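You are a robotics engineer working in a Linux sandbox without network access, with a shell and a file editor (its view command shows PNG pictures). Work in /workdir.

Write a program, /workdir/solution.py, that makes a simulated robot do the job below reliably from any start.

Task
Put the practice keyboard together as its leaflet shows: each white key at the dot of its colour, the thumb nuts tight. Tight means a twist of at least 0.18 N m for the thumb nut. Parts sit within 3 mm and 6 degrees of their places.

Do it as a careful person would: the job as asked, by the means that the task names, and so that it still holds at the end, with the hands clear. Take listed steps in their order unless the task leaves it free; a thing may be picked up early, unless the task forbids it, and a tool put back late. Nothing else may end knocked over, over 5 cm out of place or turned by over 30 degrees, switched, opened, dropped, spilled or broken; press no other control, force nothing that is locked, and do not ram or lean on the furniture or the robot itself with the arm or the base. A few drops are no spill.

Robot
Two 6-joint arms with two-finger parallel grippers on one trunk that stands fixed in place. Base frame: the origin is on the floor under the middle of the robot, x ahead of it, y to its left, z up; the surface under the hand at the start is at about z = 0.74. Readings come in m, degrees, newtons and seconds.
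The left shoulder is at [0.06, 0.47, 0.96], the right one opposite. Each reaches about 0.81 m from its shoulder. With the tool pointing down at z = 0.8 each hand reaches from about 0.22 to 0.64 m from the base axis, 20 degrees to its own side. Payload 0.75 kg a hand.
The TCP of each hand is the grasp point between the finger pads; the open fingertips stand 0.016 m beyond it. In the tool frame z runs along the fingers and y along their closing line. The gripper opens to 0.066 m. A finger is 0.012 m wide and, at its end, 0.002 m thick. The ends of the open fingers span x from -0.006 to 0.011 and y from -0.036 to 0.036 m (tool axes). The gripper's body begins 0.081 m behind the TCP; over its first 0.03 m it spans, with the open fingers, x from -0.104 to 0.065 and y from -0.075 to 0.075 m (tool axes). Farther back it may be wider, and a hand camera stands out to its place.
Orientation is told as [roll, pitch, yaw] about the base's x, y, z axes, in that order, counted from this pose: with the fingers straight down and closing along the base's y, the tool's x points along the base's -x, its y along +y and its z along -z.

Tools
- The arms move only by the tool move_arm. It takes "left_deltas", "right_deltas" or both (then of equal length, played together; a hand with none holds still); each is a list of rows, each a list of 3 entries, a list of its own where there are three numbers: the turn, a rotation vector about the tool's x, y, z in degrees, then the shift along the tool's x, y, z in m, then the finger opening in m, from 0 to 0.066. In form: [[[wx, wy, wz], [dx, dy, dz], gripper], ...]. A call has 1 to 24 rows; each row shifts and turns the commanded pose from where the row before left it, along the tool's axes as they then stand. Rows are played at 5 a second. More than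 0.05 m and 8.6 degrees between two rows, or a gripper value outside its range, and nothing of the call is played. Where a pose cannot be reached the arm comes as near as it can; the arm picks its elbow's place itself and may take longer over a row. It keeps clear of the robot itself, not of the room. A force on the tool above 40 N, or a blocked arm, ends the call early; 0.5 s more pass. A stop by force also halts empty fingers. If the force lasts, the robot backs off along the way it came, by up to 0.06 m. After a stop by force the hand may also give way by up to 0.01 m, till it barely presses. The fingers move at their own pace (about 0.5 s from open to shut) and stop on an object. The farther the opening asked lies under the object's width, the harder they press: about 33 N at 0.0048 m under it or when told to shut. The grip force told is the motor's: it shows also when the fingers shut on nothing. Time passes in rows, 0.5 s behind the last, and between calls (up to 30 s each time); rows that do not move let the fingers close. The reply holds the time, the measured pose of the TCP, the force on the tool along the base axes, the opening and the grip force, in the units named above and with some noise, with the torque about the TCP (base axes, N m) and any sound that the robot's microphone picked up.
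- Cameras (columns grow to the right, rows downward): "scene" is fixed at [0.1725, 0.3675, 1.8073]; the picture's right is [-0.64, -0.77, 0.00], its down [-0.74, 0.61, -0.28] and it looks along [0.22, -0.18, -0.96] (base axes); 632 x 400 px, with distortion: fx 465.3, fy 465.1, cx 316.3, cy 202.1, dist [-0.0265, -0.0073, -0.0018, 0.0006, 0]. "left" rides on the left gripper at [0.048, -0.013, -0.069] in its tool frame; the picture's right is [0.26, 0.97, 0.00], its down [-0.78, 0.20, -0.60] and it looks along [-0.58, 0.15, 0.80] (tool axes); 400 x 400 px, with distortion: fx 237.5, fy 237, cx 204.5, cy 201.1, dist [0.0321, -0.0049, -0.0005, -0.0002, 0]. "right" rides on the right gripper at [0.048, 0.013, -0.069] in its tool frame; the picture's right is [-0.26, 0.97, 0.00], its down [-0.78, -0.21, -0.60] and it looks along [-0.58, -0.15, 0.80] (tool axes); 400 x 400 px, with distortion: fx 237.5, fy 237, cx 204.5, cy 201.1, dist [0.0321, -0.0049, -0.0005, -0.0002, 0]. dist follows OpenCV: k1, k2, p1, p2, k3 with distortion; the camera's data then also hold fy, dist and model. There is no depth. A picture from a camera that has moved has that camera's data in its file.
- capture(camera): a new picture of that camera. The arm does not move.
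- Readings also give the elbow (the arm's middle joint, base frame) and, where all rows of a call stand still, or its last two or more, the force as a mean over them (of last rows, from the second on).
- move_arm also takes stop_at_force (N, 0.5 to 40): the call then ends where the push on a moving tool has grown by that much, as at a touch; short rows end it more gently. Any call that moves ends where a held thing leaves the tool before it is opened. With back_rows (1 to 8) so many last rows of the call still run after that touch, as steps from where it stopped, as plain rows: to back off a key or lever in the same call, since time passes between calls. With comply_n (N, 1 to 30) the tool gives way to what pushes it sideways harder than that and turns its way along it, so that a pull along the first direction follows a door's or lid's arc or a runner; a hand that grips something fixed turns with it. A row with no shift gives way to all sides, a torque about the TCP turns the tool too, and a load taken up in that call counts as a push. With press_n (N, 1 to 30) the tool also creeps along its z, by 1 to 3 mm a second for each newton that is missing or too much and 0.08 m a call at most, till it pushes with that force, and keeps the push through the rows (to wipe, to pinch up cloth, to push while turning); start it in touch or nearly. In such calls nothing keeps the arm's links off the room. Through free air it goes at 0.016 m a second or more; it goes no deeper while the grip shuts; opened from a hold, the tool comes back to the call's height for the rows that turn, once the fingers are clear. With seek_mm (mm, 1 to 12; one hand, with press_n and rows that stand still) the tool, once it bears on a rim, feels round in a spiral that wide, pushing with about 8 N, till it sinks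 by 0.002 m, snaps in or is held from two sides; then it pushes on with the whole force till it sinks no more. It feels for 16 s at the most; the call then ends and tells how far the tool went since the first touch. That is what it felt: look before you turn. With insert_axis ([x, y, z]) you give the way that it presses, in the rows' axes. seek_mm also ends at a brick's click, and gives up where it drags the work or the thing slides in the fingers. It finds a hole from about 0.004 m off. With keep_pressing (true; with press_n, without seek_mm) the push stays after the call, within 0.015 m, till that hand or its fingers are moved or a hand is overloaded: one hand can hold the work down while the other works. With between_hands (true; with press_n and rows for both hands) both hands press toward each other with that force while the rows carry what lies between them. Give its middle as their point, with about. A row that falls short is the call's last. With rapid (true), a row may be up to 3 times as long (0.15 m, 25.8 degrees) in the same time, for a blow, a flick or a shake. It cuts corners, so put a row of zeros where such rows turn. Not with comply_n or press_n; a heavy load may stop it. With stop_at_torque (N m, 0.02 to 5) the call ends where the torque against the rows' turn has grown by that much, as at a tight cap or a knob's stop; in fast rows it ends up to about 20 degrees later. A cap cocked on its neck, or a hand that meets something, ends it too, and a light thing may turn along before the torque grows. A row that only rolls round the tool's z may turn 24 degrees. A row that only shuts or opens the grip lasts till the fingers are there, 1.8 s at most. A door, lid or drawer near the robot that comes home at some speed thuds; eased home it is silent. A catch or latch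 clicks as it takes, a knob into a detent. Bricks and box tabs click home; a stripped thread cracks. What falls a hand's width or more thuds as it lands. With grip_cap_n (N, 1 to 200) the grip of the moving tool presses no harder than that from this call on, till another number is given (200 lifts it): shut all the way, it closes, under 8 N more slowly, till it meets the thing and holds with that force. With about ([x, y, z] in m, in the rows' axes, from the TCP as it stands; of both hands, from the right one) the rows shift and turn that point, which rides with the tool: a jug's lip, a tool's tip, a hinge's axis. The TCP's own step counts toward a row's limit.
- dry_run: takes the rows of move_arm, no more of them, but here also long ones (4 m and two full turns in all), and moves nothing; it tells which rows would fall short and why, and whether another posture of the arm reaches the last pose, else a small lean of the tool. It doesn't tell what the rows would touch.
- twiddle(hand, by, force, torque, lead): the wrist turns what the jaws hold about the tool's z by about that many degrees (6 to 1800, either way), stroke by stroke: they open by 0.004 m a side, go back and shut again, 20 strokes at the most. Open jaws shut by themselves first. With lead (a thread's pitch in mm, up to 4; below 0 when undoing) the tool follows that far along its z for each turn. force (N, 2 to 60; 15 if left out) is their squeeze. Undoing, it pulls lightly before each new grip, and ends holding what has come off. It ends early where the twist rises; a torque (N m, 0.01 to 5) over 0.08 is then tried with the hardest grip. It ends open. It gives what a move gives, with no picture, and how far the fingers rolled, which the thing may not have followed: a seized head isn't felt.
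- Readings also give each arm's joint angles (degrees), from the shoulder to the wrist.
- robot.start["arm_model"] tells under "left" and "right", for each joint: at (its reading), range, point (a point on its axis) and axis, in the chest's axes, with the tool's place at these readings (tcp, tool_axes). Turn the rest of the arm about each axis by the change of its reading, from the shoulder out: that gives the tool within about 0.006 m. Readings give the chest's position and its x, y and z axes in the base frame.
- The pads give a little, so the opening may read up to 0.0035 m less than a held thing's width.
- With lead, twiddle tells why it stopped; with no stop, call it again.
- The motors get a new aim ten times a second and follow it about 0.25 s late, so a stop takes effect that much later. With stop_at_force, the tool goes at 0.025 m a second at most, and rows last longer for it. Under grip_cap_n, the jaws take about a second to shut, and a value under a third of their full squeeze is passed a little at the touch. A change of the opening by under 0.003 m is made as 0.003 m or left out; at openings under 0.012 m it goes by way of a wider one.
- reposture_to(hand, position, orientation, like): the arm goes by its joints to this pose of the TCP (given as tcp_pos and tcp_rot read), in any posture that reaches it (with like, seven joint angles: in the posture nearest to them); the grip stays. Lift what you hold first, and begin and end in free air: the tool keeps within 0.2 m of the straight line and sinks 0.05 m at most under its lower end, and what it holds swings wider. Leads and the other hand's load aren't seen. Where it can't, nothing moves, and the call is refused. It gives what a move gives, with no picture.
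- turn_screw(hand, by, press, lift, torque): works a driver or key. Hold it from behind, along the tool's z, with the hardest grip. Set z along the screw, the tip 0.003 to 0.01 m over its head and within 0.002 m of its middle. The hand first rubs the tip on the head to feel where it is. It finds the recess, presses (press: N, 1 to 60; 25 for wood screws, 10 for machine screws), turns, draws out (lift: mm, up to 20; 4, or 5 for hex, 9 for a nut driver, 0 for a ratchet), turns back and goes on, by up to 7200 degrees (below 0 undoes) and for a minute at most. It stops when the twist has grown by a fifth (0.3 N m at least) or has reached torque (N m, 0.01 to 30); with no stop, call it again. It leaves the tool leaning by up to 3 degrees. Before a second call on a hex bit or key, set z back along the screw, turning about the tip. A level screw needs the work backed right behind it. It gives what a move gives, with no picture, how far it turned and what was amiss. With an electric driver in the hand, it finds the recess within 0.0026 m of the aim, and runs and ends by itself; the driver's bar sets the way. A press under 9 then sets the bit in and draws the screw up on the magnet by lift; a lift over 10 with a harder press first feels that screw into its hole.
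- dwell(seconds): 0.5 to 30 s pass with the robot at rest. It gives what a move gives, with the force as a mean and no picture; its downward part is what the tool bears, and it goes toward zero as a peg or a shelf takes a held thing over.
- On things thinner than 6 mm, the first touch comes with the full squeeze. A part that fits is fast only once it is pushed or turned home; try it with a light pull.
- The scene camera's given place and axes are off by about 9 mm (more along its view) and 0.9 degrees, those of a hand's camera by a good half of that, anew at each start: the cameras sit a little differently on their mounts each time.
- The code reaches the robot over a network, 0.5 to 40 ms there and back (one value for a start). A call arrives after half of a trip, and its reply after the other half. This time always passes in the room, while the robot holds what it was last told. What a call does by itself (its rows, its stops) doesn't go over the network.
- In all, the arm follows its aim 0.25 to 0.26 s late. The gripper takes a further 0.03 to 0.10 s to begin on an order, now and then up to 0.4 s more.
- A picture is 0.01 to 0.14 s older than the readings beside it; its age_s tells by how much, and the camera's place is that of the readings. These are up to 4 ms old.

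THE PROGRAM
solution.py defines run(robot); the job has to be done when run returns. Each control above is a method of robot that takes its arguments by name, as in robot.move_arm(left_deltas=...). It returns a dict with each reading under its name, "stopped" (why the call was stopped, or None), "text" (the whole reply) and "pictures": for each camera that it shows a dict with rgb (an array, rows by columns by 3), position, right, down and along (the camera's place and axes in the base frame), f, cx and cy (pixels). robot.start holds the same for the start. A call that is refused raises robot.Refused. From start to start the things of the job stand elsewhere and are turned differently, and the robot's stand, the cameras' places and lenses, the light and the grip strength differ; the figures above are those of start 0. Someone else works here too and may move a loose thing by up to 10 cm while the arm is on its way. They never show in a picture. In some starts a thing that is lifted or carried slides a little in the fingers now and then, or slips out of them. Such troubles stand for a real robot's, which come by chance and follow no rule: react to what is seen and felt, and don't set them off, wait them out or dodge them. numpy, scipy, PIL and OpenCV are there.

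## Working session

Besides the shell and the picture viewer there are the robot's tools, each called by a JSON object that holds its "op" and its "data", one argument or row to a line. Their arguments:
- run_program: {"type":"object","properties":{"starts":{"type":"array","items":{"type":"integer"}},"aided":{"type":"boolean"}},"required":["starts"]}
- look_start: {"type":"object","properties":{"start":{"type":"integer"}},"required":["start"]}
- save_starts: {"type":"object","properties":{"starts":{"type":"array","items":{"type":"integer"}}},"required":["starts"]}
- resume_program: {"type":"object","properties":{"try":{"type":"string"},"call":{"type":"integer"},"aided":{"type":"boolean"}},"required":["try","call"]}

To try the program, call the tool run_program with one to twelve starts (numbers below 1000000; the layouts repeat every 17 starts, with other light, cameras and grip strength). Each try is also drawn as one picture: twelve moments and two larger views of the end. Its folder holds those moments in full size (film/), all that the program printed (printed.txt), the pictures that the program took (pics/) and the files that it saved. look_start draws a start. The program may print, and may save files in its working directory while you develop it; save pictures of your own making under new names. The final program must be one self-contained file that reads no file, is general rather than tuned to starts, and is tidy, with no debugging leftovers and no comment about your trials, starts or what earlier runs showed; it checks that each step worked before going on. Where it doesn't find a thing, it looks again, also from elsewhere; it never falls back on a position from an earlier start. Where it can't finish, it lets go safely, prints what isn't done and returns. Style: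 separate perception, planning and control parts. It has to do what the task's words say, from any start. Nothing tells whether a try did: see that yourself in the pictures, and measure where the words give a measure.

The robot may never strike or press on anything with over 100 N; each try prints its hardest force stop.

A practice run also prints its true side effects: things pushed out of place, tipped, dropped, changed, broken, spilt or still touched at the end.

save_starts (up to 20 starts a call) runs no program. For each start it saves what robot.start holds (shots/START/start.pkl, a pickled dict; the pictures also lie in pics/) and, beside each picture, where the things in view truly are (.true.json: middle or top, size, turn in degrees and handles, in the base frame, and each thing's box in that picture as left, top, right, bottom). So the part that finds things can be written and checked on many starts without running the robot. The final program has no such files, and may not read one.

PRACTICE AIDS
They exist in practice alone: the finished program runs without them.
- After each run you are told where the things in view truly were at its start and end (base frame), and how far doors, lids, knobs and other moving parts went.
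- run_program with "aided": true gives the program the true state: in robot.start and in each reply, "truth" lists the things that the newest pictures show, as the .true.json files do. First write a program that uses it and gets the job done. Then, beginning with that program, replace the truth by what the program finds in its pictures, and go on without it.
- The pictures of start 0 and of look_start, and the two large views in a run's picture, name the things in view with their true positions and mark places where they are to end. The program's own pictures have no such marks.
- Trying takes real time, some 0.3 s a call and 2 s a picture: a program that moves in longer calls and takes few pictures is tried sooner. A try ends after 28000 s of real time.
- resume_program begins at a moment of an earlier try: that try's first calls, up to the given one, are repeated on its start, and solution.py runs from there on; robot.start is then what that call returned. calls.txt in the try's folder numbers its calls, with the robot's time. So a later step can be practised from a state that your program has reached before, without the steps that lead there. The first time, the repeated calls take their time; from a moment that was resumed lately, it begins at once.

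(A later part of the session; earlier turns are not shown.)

View /workdir/pics/a.png

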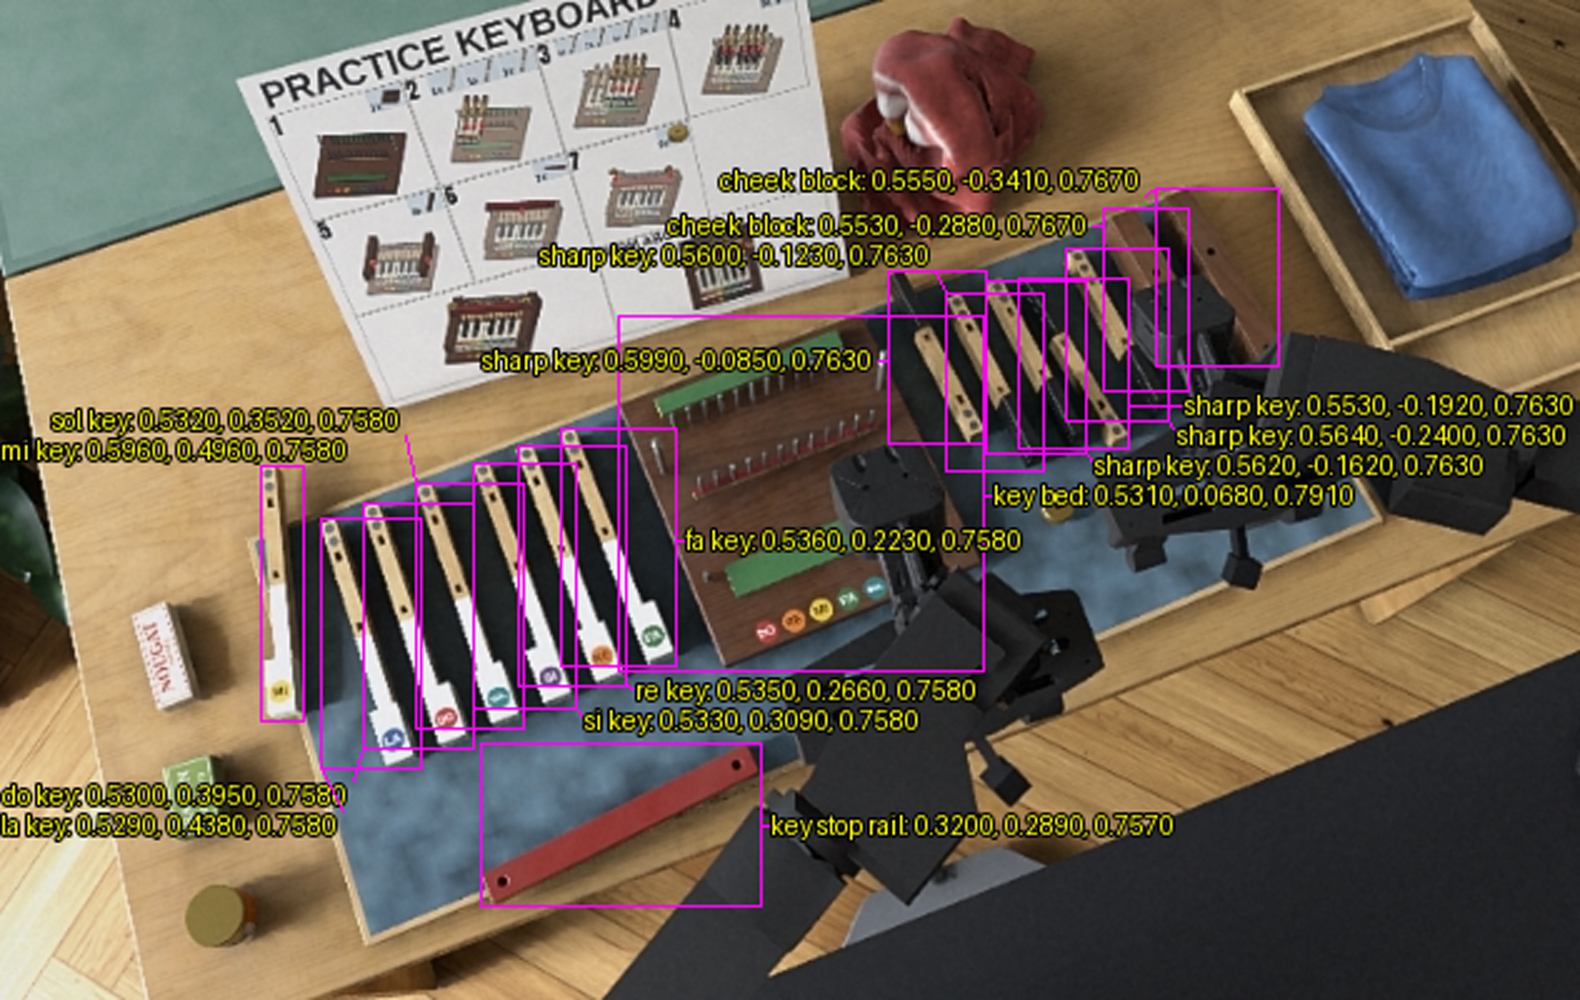

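View /workdir/pics/b.png

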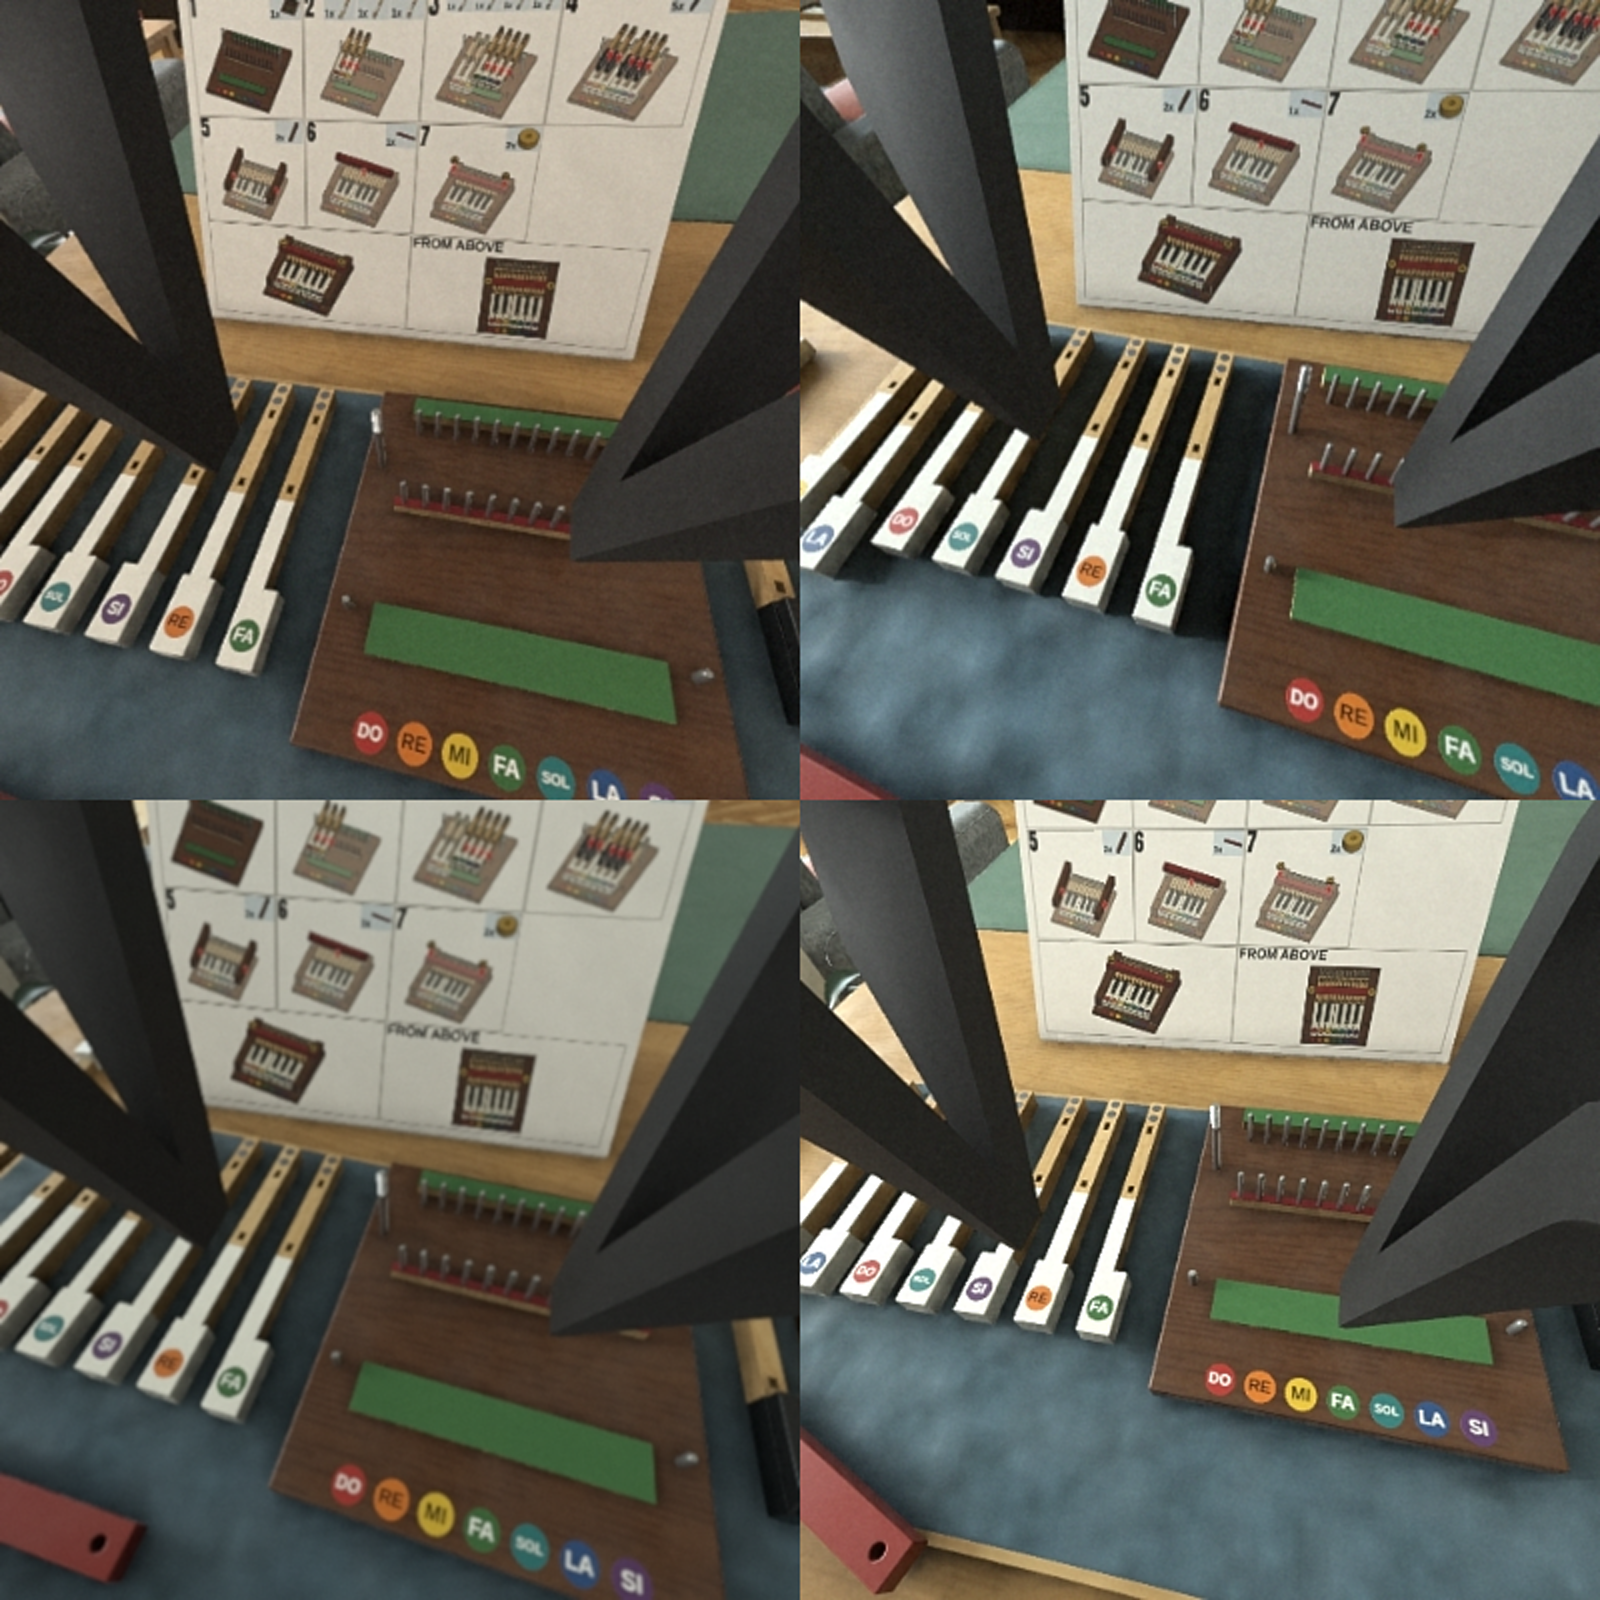

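```bash
mkdir -p /workdir/dev && cd /workdir && cat > dev/xlib.py <<'E'
import numpy as np, time, pickle, os, sys
from scipy.spatial.transform import Rotation as Rot
R0=np.diag([-1.,1,-1])
def rpy(r,p,y): return Rot.from_euler('xyz',[r,p,y],degrees=True).as_matrix()@R0
LOG=[]
class A:
    def __init__(s,robot,side):
        s.r=robot; s.side=side; s.upd(robot.start); s.cp=s.p.copy(); s.cR=s.R.copy(); s.g=0.066
    def upd(s,d):
        s.d=d; s.p=np.array(d[s.side+'_tcp_pos']); s.R=rpy(*d[s.side+'_tcp_rot'])
    def go(s,p=None,R=None,g=None,step=0.04,hold=0,quiet=False,**kw):
        p=s.cp if p is None else np.array(p,float); R=s.cR if R is None else R
        if g is not None: s.g=g
        rv=Rot.from_matrix(s.cR.T@R).as_rotvec(degrees=True)
        n=int(max(1,np.ceil(np.linalg.norm(p-s.cp)/step),np.ceil(np.linalg.norm(rv)/8.)))
        rows=[];Rc=s.cR.copy();dp=(p-s.cp)/n
        for i in range(n):
            rows.append([(rv/n).tolist(),(Rc.T@dp).tolist(),s.g]); Rc=Rc@Rot.from_rotvec(rv/n,degrees=True).as_matrix()
        rows+=[[[0,0,0],[0,0,0],s.g]]*hold
        t=time.time()
        for i in range(0,len(rows),24):
            d=s.r.move_arm(**{s.side+'_deltas':rows[i:i+24]},**kw)
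        s.cp=p.copy(); s.cR=R.copy(); s.upd(d)
        LOG.append(dict(kind='move',side=s.side,cp=s.cp,cR=s.cR,d={k:v for k,v in d.items() if k!='pictures'}))
        if not quiet: print(s.side,'cmd',np.round(p*1000,1),'err',np.round((s.p-p)*1000,1),np.round(Rot.from_matrix(s.R@R.T).as_rotvec(degrees=True),1),'F',d[s.side+'_ft_force'],'w',d[s.side+'_grip_width'],d['stopped'],list(d.get('pictures',{})),d['clock'],round(time.time()-t,2))
        return d
    def cap(s,tag='',cam=None):
        t=time.time(); d=s.r.capture(camera=cam or s.side)
        LOG.append(dict(kind='cap',tag=tag,side=s.side,cam=cam or s.side,cp=s.cp,cR=s.cR,d=d))
        return d
def dump(): pickle.dump(LOG,open('log.pkl','wb'))
E
cat > dev/x1.py <<'E'
def run(robot):
    print(os.getcwd(), sys.version, [m for m in dir(robot) if not m.startswith('_')])
    L=A(robot,'left'); R=A(robot,'right')
    d=L.go(); print(d['text'])
    d=L.go(); d=L.go()
    R.go([0.3,-0.3,1.05],rpy(0,0,0))
    L.go([0.3,0.45,1.05],rpy(0,0,0))
    t=time.time(); d=L.cap('scene','scene'); print(d['text'],time.time()-t, d.keys()); print(d.get('truth'))
    for p,r in [([0.5,0.33,1.0],(0,-10,-15)),([0.55,0.33,0.95],(0,-10,-15)),([0.53,0.2,0.95],(0,-20,-15)),([0.53,0.25,0.88],(0,-20,-15))]:
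        L.go(p,rpy(*r)); t=time.time(); d=L.cap('leaf'); print(time.time()-t)
    print(d['text'])
    for p,r in [([0.35,0.12,0.93],(0,0,-15)),([0.36,0.12,0.87],(0,0,-15)),([0.42,0.15,0.86],(0,0,-15)),([0.42,0.17,0.87],(0,0,-60)),([0.45,0.2,0.88],(0,0,-105)),([0.48,0.16,0.9],(0,0,-150)),([0.4,0.15,0.9],(0,0,30)),([0.40,0.3,0.85],(0,0,-15)),([0.44,0.3,0.81],(0,0,-15)),([0.40,0.45,0.85],(0,0,-15)),([0.42,0.45,0.81],(0,20,-15))]:
        L.go(p,rpy(*r)); d=L.cap('bed')
    print(d.get('truth'))
    L.go([0.38,0.15,0.87],rpy(0,0,0))
    L.go([0.38,0.15,0.84],rpy(0,0,0))
    L.cap('step')
    for ax in range(3):
        for sg,n in ((1,8),(-1,16),(1,8)):
            for i in range(n):
                p=L.cp.copy(); p[ax]+=sg*0.001; L.go(p)
                if i%2: L.cap('step')
    L.go([0.38,0.15,0.9])
    L.go([0.55,0.3,0.95],rpy(0,-10,-15))
    for g in (0.05,0.035,0.025,0.012,0.0):
        L.go(g=g,hold=2); L.cap('fing')
    for p,r in [([0.33,-0.13,0.9],(0,0,15)),([0.42,-0.13,0.84],(0,0,15)),([0.33,-0.13,0.80],(0,0,15)),([0.35,-0.28,0.86],(0,0,15))]:
        R.go(p,rpy(*r)); d=R.cap('right'); print(d.get('truth'))
    dump()
E
cat dev/xlib.py dev/x1.py > solution.py
```

```text
(no output)
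```

{"op": "run_program", "data": {
  "starts": [5],
  "aided": true
}}

```text
start 5: the program ran to its end; ended at 112 s after 203 calls; force stops 0; side effects: none; picture: runs/003_start5/film.png
truly, at the start (base frame, m): key bed middle [0.43, 0.1, 0.791], turned -90.0 degrees; do key middle [0.44, 0.427, 0.758], turned -90.0 degrees; re key middle [0.44, 0.298, 0.758], turned -90.0 degrees; mi key middle [0.44, 0.513, 0.758], turned -90.0 degrees; fa key middle [0.44, 0.255, 0.758], turned -90.0 degrees; sol key middle [0.44, 0.384, 0.758], turned -90.0 degrees; la key middle [0.44, 0.47, 0.758], turned -90.0 degrees; si key middle [0.44, 0.341, 0.758], turned -90.0 degrees; sharp key middle [0.453, -0.052, 0.763], turned -90.0 degrees; sharp key middle [0.453, -0.091, 0.763], turned -90.0 degrees; sharp key middle [0.453, -0.13, 0.763], turned -90.0 degrees; sharp key middle [0.453, -0.169, 0.763], turned -90.0 degrees; sharp key middle [0.453, -0.208, 0.763], turned -90.0 degrees; cheek block middle [0.265, -0.279, 0.767], turned 2.0 degrees; cheek block middle [0.44, -0.309, 0.767], turned -90.0 degrees; key stop rail middle [0.262, 0.352, 0.757], turned 93.0 degrees
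truly, at the end (base frame, m): key bed middle [0.43, 0.1, 0.791], turned -90.0 degrees; do key middle [0.44, 0.427, 0.758], turned -90.0 degrees; re key middle [0.44, 0.298, 0.758], turned -90.0 degrees; mi key middle [0.44, 0.513, 0.758], turned -90.0 degrees; fa key middle [0.44, 0.255, 0.758], turned -90.0 degrees; sol key middle [0.44, 0.384, 0.758], turned -90.0 degrees; la key middle [0.44, 0.47, 0.758], turned -90.0 degrees; si key middle [0.44, 0.341, 0.758], turned -90.0 degrees; sharp key middle [0.453, -0.052, 0.763], turned -90.0 degrees; sharp key middle [0.453, -0.091, 0.763], turned -90.0 degrees; sharp key middle [0.453, -0.13, 0.763], turned -90.0 degrees; sharp key middle [0.453, -0.169, 0.763], turned -90.0 degrees; sharp key middle [0.453, -0.208, 0.763], turned -90.0 degrees; cheek block middle [0.265, -0.279, 0.767], turned 2.0 degrees; cheek block middle [0.44, -0.309, 0.767], turned -90.0 degrees; key stop rail middle [0.262, 0.352, 0.757], turned 93.0 degrees
{'name': 'key stop rail', 'centre': [0.262, 0.352, 0.757], 'size': [0.222, 0.024, 0.016], 'yaw': 93.0, 'tilt': 0, 'foot_top_z': [0.749, 0.765]}]
right cmd [ 350. -280.  860.] err [-0.9  2.7 -3.2] [-0.   0.5 -0. ] F [6.4, 3.9, -2.9] w 0.066 None [] 112.0 0.71
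[{'name': 'key bed', 'centre': [0.43, 0.1, 0.791], 'size': [0.224, 0.244, 0.085], 'yaw': -90.0, 'tilt': 0, 'foot_top_z': [0.749, 0.834]}, {'name': 'do key', 'centre': [0.44, 0.427, 0.758], 'size': [0.022, 0.21, 0.018], 'yaw': -90.0, 'tilt': 0, 'foot_top_z': [0.749, 0.767]}, {'name': 're key', 'centre': [0.44, 0.298, 0.758], 'size': [0.022, 0.21, 0.018], 'yaw': -90.0, 'tilt': 0, 'foot_top_z': [0.749, 0.767]}, {'name': 'mi key', 'centre': [0.44, 0.513, 0.758], 'size': [0.022, 0.21, 0.018], 'yaw': -90.0, 'tilt': 0, 'foot_top_z': [0.749, 0.767]}, {'name': 'fa key', 'centre': [0.44, 0.255, 0.758], 'size': [0.022, 0.21, 0.018], 'yaw': -90.0, 'tilt': 0, 'foot_top_z': [0.749, 0.767]}, {'name': 'sol key', 'centre': [0.44, 0.384, 0.758], 'size': [0.022, 0.21, 0.018], 'yaw': -90.0, 'tilt': 0, 'foot_top_z': [0.749, 0.767]}, {'name': 'la key', 'centre': [0.44, 0.47, 0.758], 'size': [0.022, 0.21, 0.018], 'yaw': -90.0, 'tilt': 0, 'foot_top_z': [0.749, 0.767]}, {'name': 'si key', 'centre': [0.44, 0.341, 0.758], 'size': [0.022, 0.21, 0.018], 'yaw': -90.0, 'tilt': 0, 'foot_top_z': [0.749, 0.767]}, {'name': 'sharp key', 'centre': [0.453, -0.052, 0.763], 'size': [0.012, 0.164, 0.029], 'yaw': -90.0, 'tilt': 0, 'foot_top_z': [0.749, 0.778]}, {'name': 'sharp key', 'centre': [0.453, -0.091, 0.763], 'size': [0.012, 0.164, 0.029], 'yaw': -90.0, 'tilt': 0, 'foot_top_z': [0.749, 0.778]}, {'name': 'sharp key', 'centre': [0.453, -0.13, 0.763], 'size': [0.012, 0.164, 0.029], 'yaw': -90.0, 'tilt': 0, 'foot_top_z': [0.749, 0.778]}, {'name': 'sharp key', 'centre': [0.453, -0.169, 0.763], 'size': [0.012, 0.164, 0.029], 'yaw': -90.0, 'tilt': 0, 'foot_top_z': [0.749, 0.778]}, {'name': 'sharp key', 'centre': [0.453, -0.208, 0.763], 'size': [0.012, 0.164, 0.029], 'yaw': -90.0, 'tilt': 0, 'foot_top_z': [0.749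, 0.778]}, {'name': 'cheek block', 'centre': [0.265, -0.279, 0.767], 'size': [0.025, 0.21, 0.036], 'yaw': 2.0, 'tilt': 0, 'foot_top_z': [0.749, 0.785]}, {'name': 'cheek block', 'centre': [0.44, -0.309, 0.767], 'size': [0.025, 0.21, 0.036], 'yaw': -90.0, 'tilt': 0, 'foot_top_z': [0.749, 0.785]}, {'name': 'key stop rail', 'centre': [0.262, 0.352, 0.757], 'size': [0.222, 0.024, 0.016], 'yaw': 93.0, 'tilt': 0, 'foot_top_z': [0.749, 0.765]}]
```

```bash
cd /workdir; ls runs/003_start5 runs/003_start5/pics | head -20; head -5 runs/003_start5/calls.txt; grep -v "^\[{" runs/003_start5/printed.txt | cut -c1-200 | awk 'NR<=22 || (NR>=38&&NR<=46) || NR>=62' | sed 's/None \[\]//; s/ w 0.06[0-9]*//' | head -110
```

```text
runs/003_start5:
calls.txt
film
film.png
log.pkl
pics
printed.txt
solution.py

runs/003_start5/pics:
000_left.json
000_left.png
000_right.json
000_right.png
000_scene.json
000_scene.png
007_scene.json
007_scene.png
009_left.json
009_left.png
1 0.7 s move_arm
2 1.4 s move_arm
3 2.1 s move_arm
4 3.5 s move_arm
5 5.6 s move_arm
/workdir/runs/003_start5 3.13.15 (main, Aug  5 2026, 12:25:43) [GCC 15.3.0] ['Refused', 'start']
left cmd [ 319.2  153.1 1034.7] err [0. 0. 0.] [0. 0. 0.] F [-0.4, 1.2, 0.2]  0.7 0.38
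clock: 0.7
left_tcp_pos: [0.3192, 0.1531, 1.0347]
left_tcp_rot: [0.6, 0.4, -0.1]
left_ft_force: [-0.4, 1.2, 0.2]
left_mean force: [-0.09, 0.5, -0.56]
left_wrist_torque: [-0.14, -0.03, 0.0]
left_grip_width: 0.066
left_gripper_force: 0.0
left_joint angles: [50.7, 10.3, 0.0, 81.6, 0.0, 88.8, 50.6]
left_elbow: [0.1308, 0.3829, 1.245]
right_tcp_pos: [0.3225, -0.147, 1.0305]
right_tcp_rot: [-0.5, 0.4, 0.1]
right_ft_force: [0.5, -1.2, 0.7]
right_mean force: [-0.27, -0.07, -0.24]
right_wrist_torque: [0.05, 0.02, -0.02]
right_grip_width: 0.066
right_gripper_force: 0.1
right_joint angles: [50.9, 11.6, 0.0, 80.6, 0.0, 88.5, 50.8]
right_elbow: [0.1347, -0.3781, 1.2421]
left joints allow a turn about the tool's z of: [220.0, -120.0]
taken
left cmd [350. 120. 930.] err [ -0.2   4.2 -10.3] [ 1.3  0.8 -0.2] F [-1.4, 0.9, -4.5]  12.4 0.86
left cmd [360. 120. 870.] err [-0.8 -3.6  9.1] [-0.5 -0.5 -0.2] F [0.9, -1.8, 2.1]  13.4 0.45
left cmd [420. 150. 860.] err [-0.8 -0.8  3.6] [-0.3 -0.2 -0.1] F [-7.4, 6.5, -0.3]  14.3 0.46
left cmd [420. 170. 870.] err [ -0.9  -2.7 -10.8] [0.6 1.2 0. ] F [7.8, -7.4, -1.6]  16.0 0.78
left cmd [450. 200. 880.] err [ -3.8   0.1 -12.3] [0.6 1.3 0.3] F [-1.4, 0.2, -5.1]  17.7 0.76
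left cmd [480. 160. 900.] err [0.  1.  4.1] [-0.5 -0.1  0.6] F [-10.2, 7.8, -1.0]  19.4 0.77
left cmd [400. 150. 900.] err [ 51.1   5.4 -13.1] [  1.9   0.2 116.2] F [10.0, -8.4, -1.3]  21.8 1.07
left cmd [400. 300. 850.] err [  45.7 -147.5   35.5] [  1.8  -1.3 160.3] F [10.3, -7.9, -1.0]  22.5 0.36
left cmd [385. 150. 840.] err [115.1 117.   40.4] [-1.300e+00  1.000e-01  1.596e+02] F [-5.1, 1.9, -2.9]  36.7 0.35
left cmd [384. 150. 840.] err [116.8 116.9  42.1] [-1.300e+00  1.000e-01  1.596e+02] F [-6.3, 2.4, -1.0]  37.4 0.35
left cmd [383. 150. 840.] err [118.7 116.6  43.5] [-1.600e+00  1.000e-01  1.597e+02] F [-6.5, 2.9, -2.0]  38.1 0.35
left cmd [382. 150. 840.] err [120.9 116.2  45. ] [ -1.8   0.2 159.7] F [-8.6, 2.6, -1.7]  38.8 0.35
left cmd [381. 150. 840.] err [123.8 115.5  47.1] [ -2.3   0.3 159.7] F [-9.1, 4.6, -0.8]  39.5 0.36
left cmd [380. 150. 840.] err [126.5 114.5  47.8] [ -2.5   0.3 159.7] F [-10.5, 4.9, -0.3]  40.2 0.5
left cmd [379. 150. 840.] err [127.7 114.4  47.9] [ -2.5   0.3 159.7] F [-9.5, 4.0, -1.2]  41.0 0.35
left cmd [378. 150. 840.] err [129.2 114.3  48.9] [ -2.5   0.3 159.6] F [-9.4, 4.9, -1.6]  41.7 0.35
left cmd [377. 150. 840.] err [131.5 113.9  48.3] [ -2.5   0.3 159.6] F [-9.7, 4.3, -0.5]  42.4 0.37
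left cmd [376. 150. 840.] err [133.8 113.2  48.7] [ -2.5   0.3 159.6] F [-9.6, 4.4, -0.8]  43.1 0.35
left cmd [375. 150. 840.] err [135.4 113.1  48.7] [ -2.5   0.3 159.6] F [-10.1, 4.2, -1.0]  43.8 0.36
left cmd [374. 150. 840.] err [137.3 112.6  48. ] [ -2.5   0.3 159.6] F [-10.0, 4.2, -1.2]  44.5 0.35
left cmd [373. 150. 840.] err [138.9 112.4  48.4] [ -2.5   0.3 159.6] F [-9.9, 4.0, -1.5]  45.2 0.36
left cmd [372. 150. 840.] err [140.8 111.9  49. ] [ -2.5   0.3 159.6] F [-9.5, 3.3, -0.5]  45.9 0.72
left cmd [373. 150. 840.] err [140.1 111.8  49.1] [ -2.4   0.3 159.6] F [-4.0, 2.1, 0.7]  46.6 0.36
left cmd [374. 150. 840.] err [139.1 111.9  49.1] [ -2.4   0.3 159.6] F [0.1, -0.4, 2.0]  47.4 0.36
left cmd [375. 150. 840.] err [137.2 112.3  47.4] [ -2.3   0.3 159.6] F [3.3, -2.2, 2.7]  48.1 0.35
left cmd [376. 150. 840.] err [136.1 112.4  47.2] [ -2.1   0.2 159.6] F [4.3, -1.9, 2.2]  48.8 0.34
left cmd [377. 150. 840.] err [134.1 113.3  45.2] [ -2.    0.2 159.6] F [4.9, -1.8, 2.8]  49.5 0.35
left cmd [378. 150. 840.] err [131.6 113.8  43.2] [ -1.7   0.2 159.7] F [5.7, -3.0, 1.7]  50.2 0.33
left cmd [379. 150. 840.] err [128.8 114.7  41. ] [-1.100e+00  1.000e-01  1.597e+02] F [7.7, -3.1, 0.1]  50.9 0.35
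left cmd [380. 150. 840.] err [126.4 115.1  39.5] [-9.000e-01 -1.000e-01  1.597e+02] F [8.8, -2.8, 0.2]  51.6 0.49
left cmd [380. 151. 840.] err [126.3 114.1  39.4] [-9.000e-01 -1.000e-01  1.597e+02] F [6.7, -3.0, 0.5]  52.4 0.37
left cmd [380. 152. 840.] err [126.  112.   39.4] [-9.000e-01 -1.000e-01  1.596e+02] F [6.7, -2.7, 0.2]  53.0 0.35
left cmd [380. 153. 840.] err [125.9 110.9  39.4] [-9.000e-01 -1.000e-01  1.596e+02] F [6.7, -2.3, 0.2]  53.8 0.34
left cmd [380. 154. 840.] err [125.5 109.   39.3] [-9.000e-01 -1.000e-01  1.596e+02] F [6.7, -3.4, 0.1]  54.5 0.35
left cmd [380. 155. 840.] err [125.3 107.7  39.3] [-9.000e-01 -1.000e-01  1.596e+02] F [3.4, -0.9, -0.3]  55.2 0.35
left cmd [380. 156. 840.] err [124.8 105.7  39.6] [-9.000e-01 -1.000e-01  1.596e+02] F [5.4, -2.0, 0.8]  56.0 0.39
left cmd [380. 157. 840.] err [124.3 103.6  39.4] [-1.000e+00 -1.000e-01  1.596e+02] F [-0.2, 1.3, -1.2]  56.7 0.34
left cmd [380. 158. 840.] err [124.1 101.7  39.6] [-1.000e+00 -1.000e-01  1.596e+02] F [-0.8, 1.4, -0.5]  57.4 0.34
left cmd [380. 157. 840.] err [124.  102.5  39.6] [-1.000e+00 -1.000e-01  1.596e+02] F [2.2, -1.1, -0.6]  58.1 0.34
left cmd [380. 156. 840.] err [124.  103.6  39.7] [-1.000e+00 -1.000e-01  1.596e+02] F [1.5, -1.9, 0.3]  58.8 0.35
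left cmd [380. 155. 840.] err [124.3 105.2  39.7] [-1.000e+00 -1.000e-01  1.596e+02] F [5.4, -3.6, 0.3]  59.5 0.35
left cmd [380. 154. 840.] err [124.5 106.9  39.7] [-1.000e+00 -1.000e-01  1.596e+02] F [5.0, -2.8, 0.1]  60.2 0.33
left cmd [380. 153. 840.] err [124.7 108.6  39.7] [-1.000e+00 -1.000e-01  1.596e+02] F [5.1, -2.5, 0.8]  61.0 0.33
left cmd [380. 152. 840.] err [125.3 110.8  39.8] [-1.000e+00 -1.000e-01  1.596e+02] F [1.0, -0.9, -0.1]  61.7 0.34
left cmd [380. 151. 840.] err [125.6 112.5  39.9] [-1.000e+00 -1.000e-01  1.596e+02] F [4.6, -3.2, -0.3]  62.4 0.34
left cmd [380. 150. 840.] err [125.9 114.2  39.8] [-1.000e+00 -1.000e-01  1.596e+02] F [5.2, -3.2, -0.8]  63.1 0.35
left cmd [380. 149. 840.] err [126.2 116.2  40. ] [ -1.1  -0.2 159.8] F [5.8, -2.9, -0.4]  63.8 0.35
left cmd [380. 148. 840.] err [125.6 117.8  39.2] [ -0.9  -0.4 159.8] F [7.7, -4.2, 0.7]  64.5 0.79
left cmd [380. 147. 840.] err [125.5 119.   39.2] [ -0.9  -0.4 159.9] F [3.7, -2.8, -0.6]  65.2 0.35
left cmd [380. 146. 840.] err [126.3 121.4  38.9] [ -0.9  -0.4 160.1] F [3.9, -3.4, -1.7]  65.9 0.36
left cmd [380. 145. 840.] err [126.3 122.5  39. ] [ -0.9  -0.4 160.1] F [3.6, -2.1, -0.7]  66.6 0.36
left cmd [380. 144. 840.] err [126.5 124.6  39.2] [ -0.9  -0.4 160.1] F [0.8, -0.6, -0.6]  67.3 0.34
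left cmd [380. 143. 840.] err [127.  126.3  39.4] [ -0.9  -0.4 160.1] F [4.6, -3.3, 0.2]  68.0 0.34
left cmd [380. 142. 840.] err [127.4 128.2  39.2] [ -0.9  -0.4 160.2] F [1.3, -0.8, -0.4]  68.8 0.35
left cmd [380. 143. 840.] err [127.5 127.3  39.3] [ -0.9  -0.4 160.2] F [2.7, -0.7, -0.5]  69.5 0.36
left cmd [380. 144. 840.] err [127.5 126.3  39.4] [ -0.9  -0.4 160.2] F [4.9, -3.6, 0.3]  70.2 0.35
left cmd [380. 145. 840.] err [127.4 125.3  39.4] [ -0.9  -0.4 160.2] F [5.7, -2.6, -0.6]  70.9 0.35
left cmd [380. 146. 840.] err [127.2 123.8  39.4] [ -0.9  -0.4 160.1] F [2.4, -0.8, -1.0]  71.6 0.34
left cmd [380. 147. 840.] err [127.2 122.8  39.5] [ -0.9  -0.4 160.1] F [1.6, -0.8, -0.8]  72.3 0.34
left cmd [380. 148. 840.] err [126.8 121.1  39.7] [ -0.9  -0.4 160.1] F [0.5, -0.6, -0.6]  73.0 0.35
left cmd [380. 149. 840.] err [126.1 118.4  39.7] [ -0.9  -0.4 160.1] F [4.7, -1.9, 0.5]  73.7 0.35
left cmd [380. 150. 840.] err [125.9 116.7  39.6] [ -0.9  -0.4 160.1] F [0.8, -0.6, -1.6]  74.4 0.34
left cmd [380. 150. 841.] err [125.8 116.1  39. ] [ -1.1  -0.4 160.1] F [-0.6, -0.4, -1.7]  75.2 0.34
left cmd [380. 150. 842.] err [125.5 116.3  38.1] [ -0.8  -0.4 160.1] F [-0.9, 0.9, -2.4]  75.9 0.34
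left cmd [380. 150. 843.] err [125.1 116.4  37.2] [ -0.8  -0.4 160.1] F [-1.2, 0.3, -3.0]  76.6 0.34
left cmd [380. 150. 844.] err [125.1 116.3  36.4] [ -0.8  -0.4 160.1] F [-0.6, 0.9, -3.1]  77.3 0.33
left cmd [380. 150. 845.] err [124.1 116.6  36. ] [ -0.4  -0.6 160.1] F [-3.9, 2.4, -3.0]  78.0 0.34
left cmd [380. 150. 846.] err [124.3 116.5  35.4] [ -0.4  -0.6 160.1] F [-3.7, 1.5, -3.8]  78.7 0.32
left cmd [380. 150. 847.] err [124.2 116.5  34.8] [ -0.3  -0.7 160.1] F [-3.6, 1.4, -3.8]  79.4 0.33
left cmd [380. 150. 848.] err [123.9 116.7  34.2] [-1.000e-01 -7.000e-01  1.601e+02] F [-2.5, 1.8, -4.1]  80.1 0.32
left cmd [380. 150. 847.] err [124.9 116.3  36.5] [ -0.4  -0.6 160. ] F [-3.9, 2.5, -3.9]  80.8 0.32
left cmd [380. 150. 846.] err [125.  116.2  37.7] [ -0.5  -0.6 160. ] F [-1.3, 0.7, -2.7]  81.5 0.33
left cmd [380. 150. 845.] err [125.1 116.1  38.9] [ -0.5  -0.6 160. ] F [3.2, -1.2, 0.1]  82.3 0.33
left cmd [380. 150. 844.] err [125.8 115.9  39.9] [ -0.7  -0.5 160. ] F [3.8, -1.9, 0.7]  83.0 0.32
left cmd [380. 150. 843.] err [126.1 115.8  41. ] [ -0.8  -0.4 160. ] F [1.6, -0.4, 0.0]  83.7 0.34
left cmd [380. 150. 842.] err [126.5 115.5  42. ] [ -1.2  -0.4 160. ] F [5.2, -2.1, 1.0]  84.4 0.32
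left cmd [380. 150. 841.] err [126.9 115.3  42.9] [ -1.4  -0.3 160. ] F [5.2, -2.3, 1.4]  85.1 0.34
left cmd [380. 150. 840.] err [127.4 115.1  44. ] [ -1.5  -0.3 160. ] F [2.8, -1.6, 0.4]  85.8 0.33
left cmd [380. 150. 839.] err [127.7 115.   45. ] [ -1.6  -0.3 160. ] F [2.1, -1.2, 1.5]  86.5 0.33
left cmd [380. 150. 838.] err [127.5 115.1  44.6] [ -1.6  -0.3 160. ] F [5.6, -3.1, 1.4]  87.2 0.33
left cmd [380. 150. 837.] err [127.4 115.2  45.4] [ -1.6  -0.3 160. ] F [3.6, -1.9, 0.7]  88.0 0.34
left cmd [380. 150. 836.] err [127.8 115.   46.3] [ -1.8  -0.3 160. ] F [5.2, -2.4, 1.3]  88.7 0.33
left cmd [380. 150. 835.] err [127.5 115.2  46.9] [ -1.9  -0.2 160. ] F [3.0, -1.1, 0.7]  89.4 0.34
left cmd [380. 150. 834.] err [128.  115.   47.8] [ -2.1  -0.2 160. ] F [3.1, -1.4, 1.3]  90.1 0.33
left cmd [380. 150. 833.] err [128.5 114.6  48.5] [ -2.3  -0.2 160. ] F [2.5, -2.1, 2.3]  90.8 0.34
left cmd [380. 150. 832.] err [128.2 114.9  48.3] [ -2.3  -0.2 160. ] F [3.4, -1.9, 1.9]  91.5 0.33
left cmd [380. 150. 833.] err [128.1 115.   47.2] [ -2.3  -0.2 160. ] F [-0.8, -0.7, 0.9]  92.2 0.35
```

```bash
cd /workdir && cat > dev/v.py <<'E'
import pickle,cv2,numpy as np,glob,os
def load(run): return pickle.load(open(f'/workdir/runs/{run}/log.pkl','rb'))
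def sheet(ims,cols,path,scale=1.0,flip=True,labels=None):
    out=[]
    for i,im in enumerate(ims):
        im=np.ascontiguousarray(im[::-1,::-1,::-1] if flip else im[:,:,::-1])
        if scale!=1: im=cv2.resize(im,None,fx=scale,fy=scale,interpolation=cv2.INTER_CUBIC if scale>1 else cv2.INTER_AREA)
        cv2.putText(im,str(labels[i] if labels else i),(3,16),0,0.55,(0,255,255),1)
        out.append(im)
    while len(out)%cols: out.append(out[0]*0)
    cv2.imwrite(path,np.vstack([np.hstack(out[i:i+cols]) for i in range(0,len(out),cols)]))
E
python3 -c "
import sys; sys.path.insert(0,'dev')
from v import *
L=load('003_start5')
seen=set()
for e in L:
    for l in e['d']['text'].split('\n'):
        k=l.split(':')[0][:25]
        if k not in seen: seen.add(k); print(e['kind'],l[:400])
C=[e for e in L if e['kind']=='cap']
print(C[1]['d'].keys())
sel=[e for e in C if e['tag']=='leaf']+[e for e in C if e['tag']=='bed'][:7]+[e for e in C if e['tag']=='right']+[e for e in C if e['tag']=='fing'][-2:-1]
sheet([e['d']['pictures'][e['cam']]['rgb'] for e in sel],4,'pics/a.png',1.15)
"

```

```text
move clock: 0.7
move left_tcp_pos: [0.3192, 0.1531, 1.0347]
move left_tcp_rot: [0.6, 0.4, -0.1]
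move left_ft_force: [-0.4, 1.2, 0.2]
move left_mean force: [-0.09, 0.5, -0.56]
move left_wrist_torque: [-0.14, -0.03, 0.0]
move left_grip_width: 0.066
move left_gripper_force: 0.0
move left_joint angles: [50.7, 10.3, 0.0, 81.6, 0.0, 88.8, 50.6]
move left_elbow: [0.1308, 0.3829, 1.245]
move right_tcp_pos: [0.3225, -0.147, 1.0305]
move right_tcp_rot: [-0.5, 0.4, 0.1]
move right_ft_force: [0.5, -1.2, 0.7]
move right_mean force: [-0.27, -0.07, -0.24]
move right_wrist_torque: [0.05, 0.02, -0.02]
move right_grip_width: 0.066
move right_gripper_force: 0.1
move right_joint angles: [50.9, 11.6, 0.0, 80.6, 0.0, 88.5, 50.8]
move right_elbow: [0.1347, -0.3781, 1.2421]
move left joints allow a turn about the tool's z of: [220.0, -120.0]
move chest position: [-0.0001, 0.0, 0.9599]
move chest axes: [[1.0, 0.0, 0.0], [0.0, 1.0, 0.0], [0.0, 0.0, 1.0]]
move right joints allow a turn about the tool's z of: [140.0, -210.0]
cap taken
move left hand out of reach, approached as far as the arm can: row 9 (row 9: joint 6 at its end (1 is at the shoulder); short by 0.002 m and 6.0 degrees)
dict_keys(['stopped', 'text', 'taken', 'truth', 'pictures'])
```

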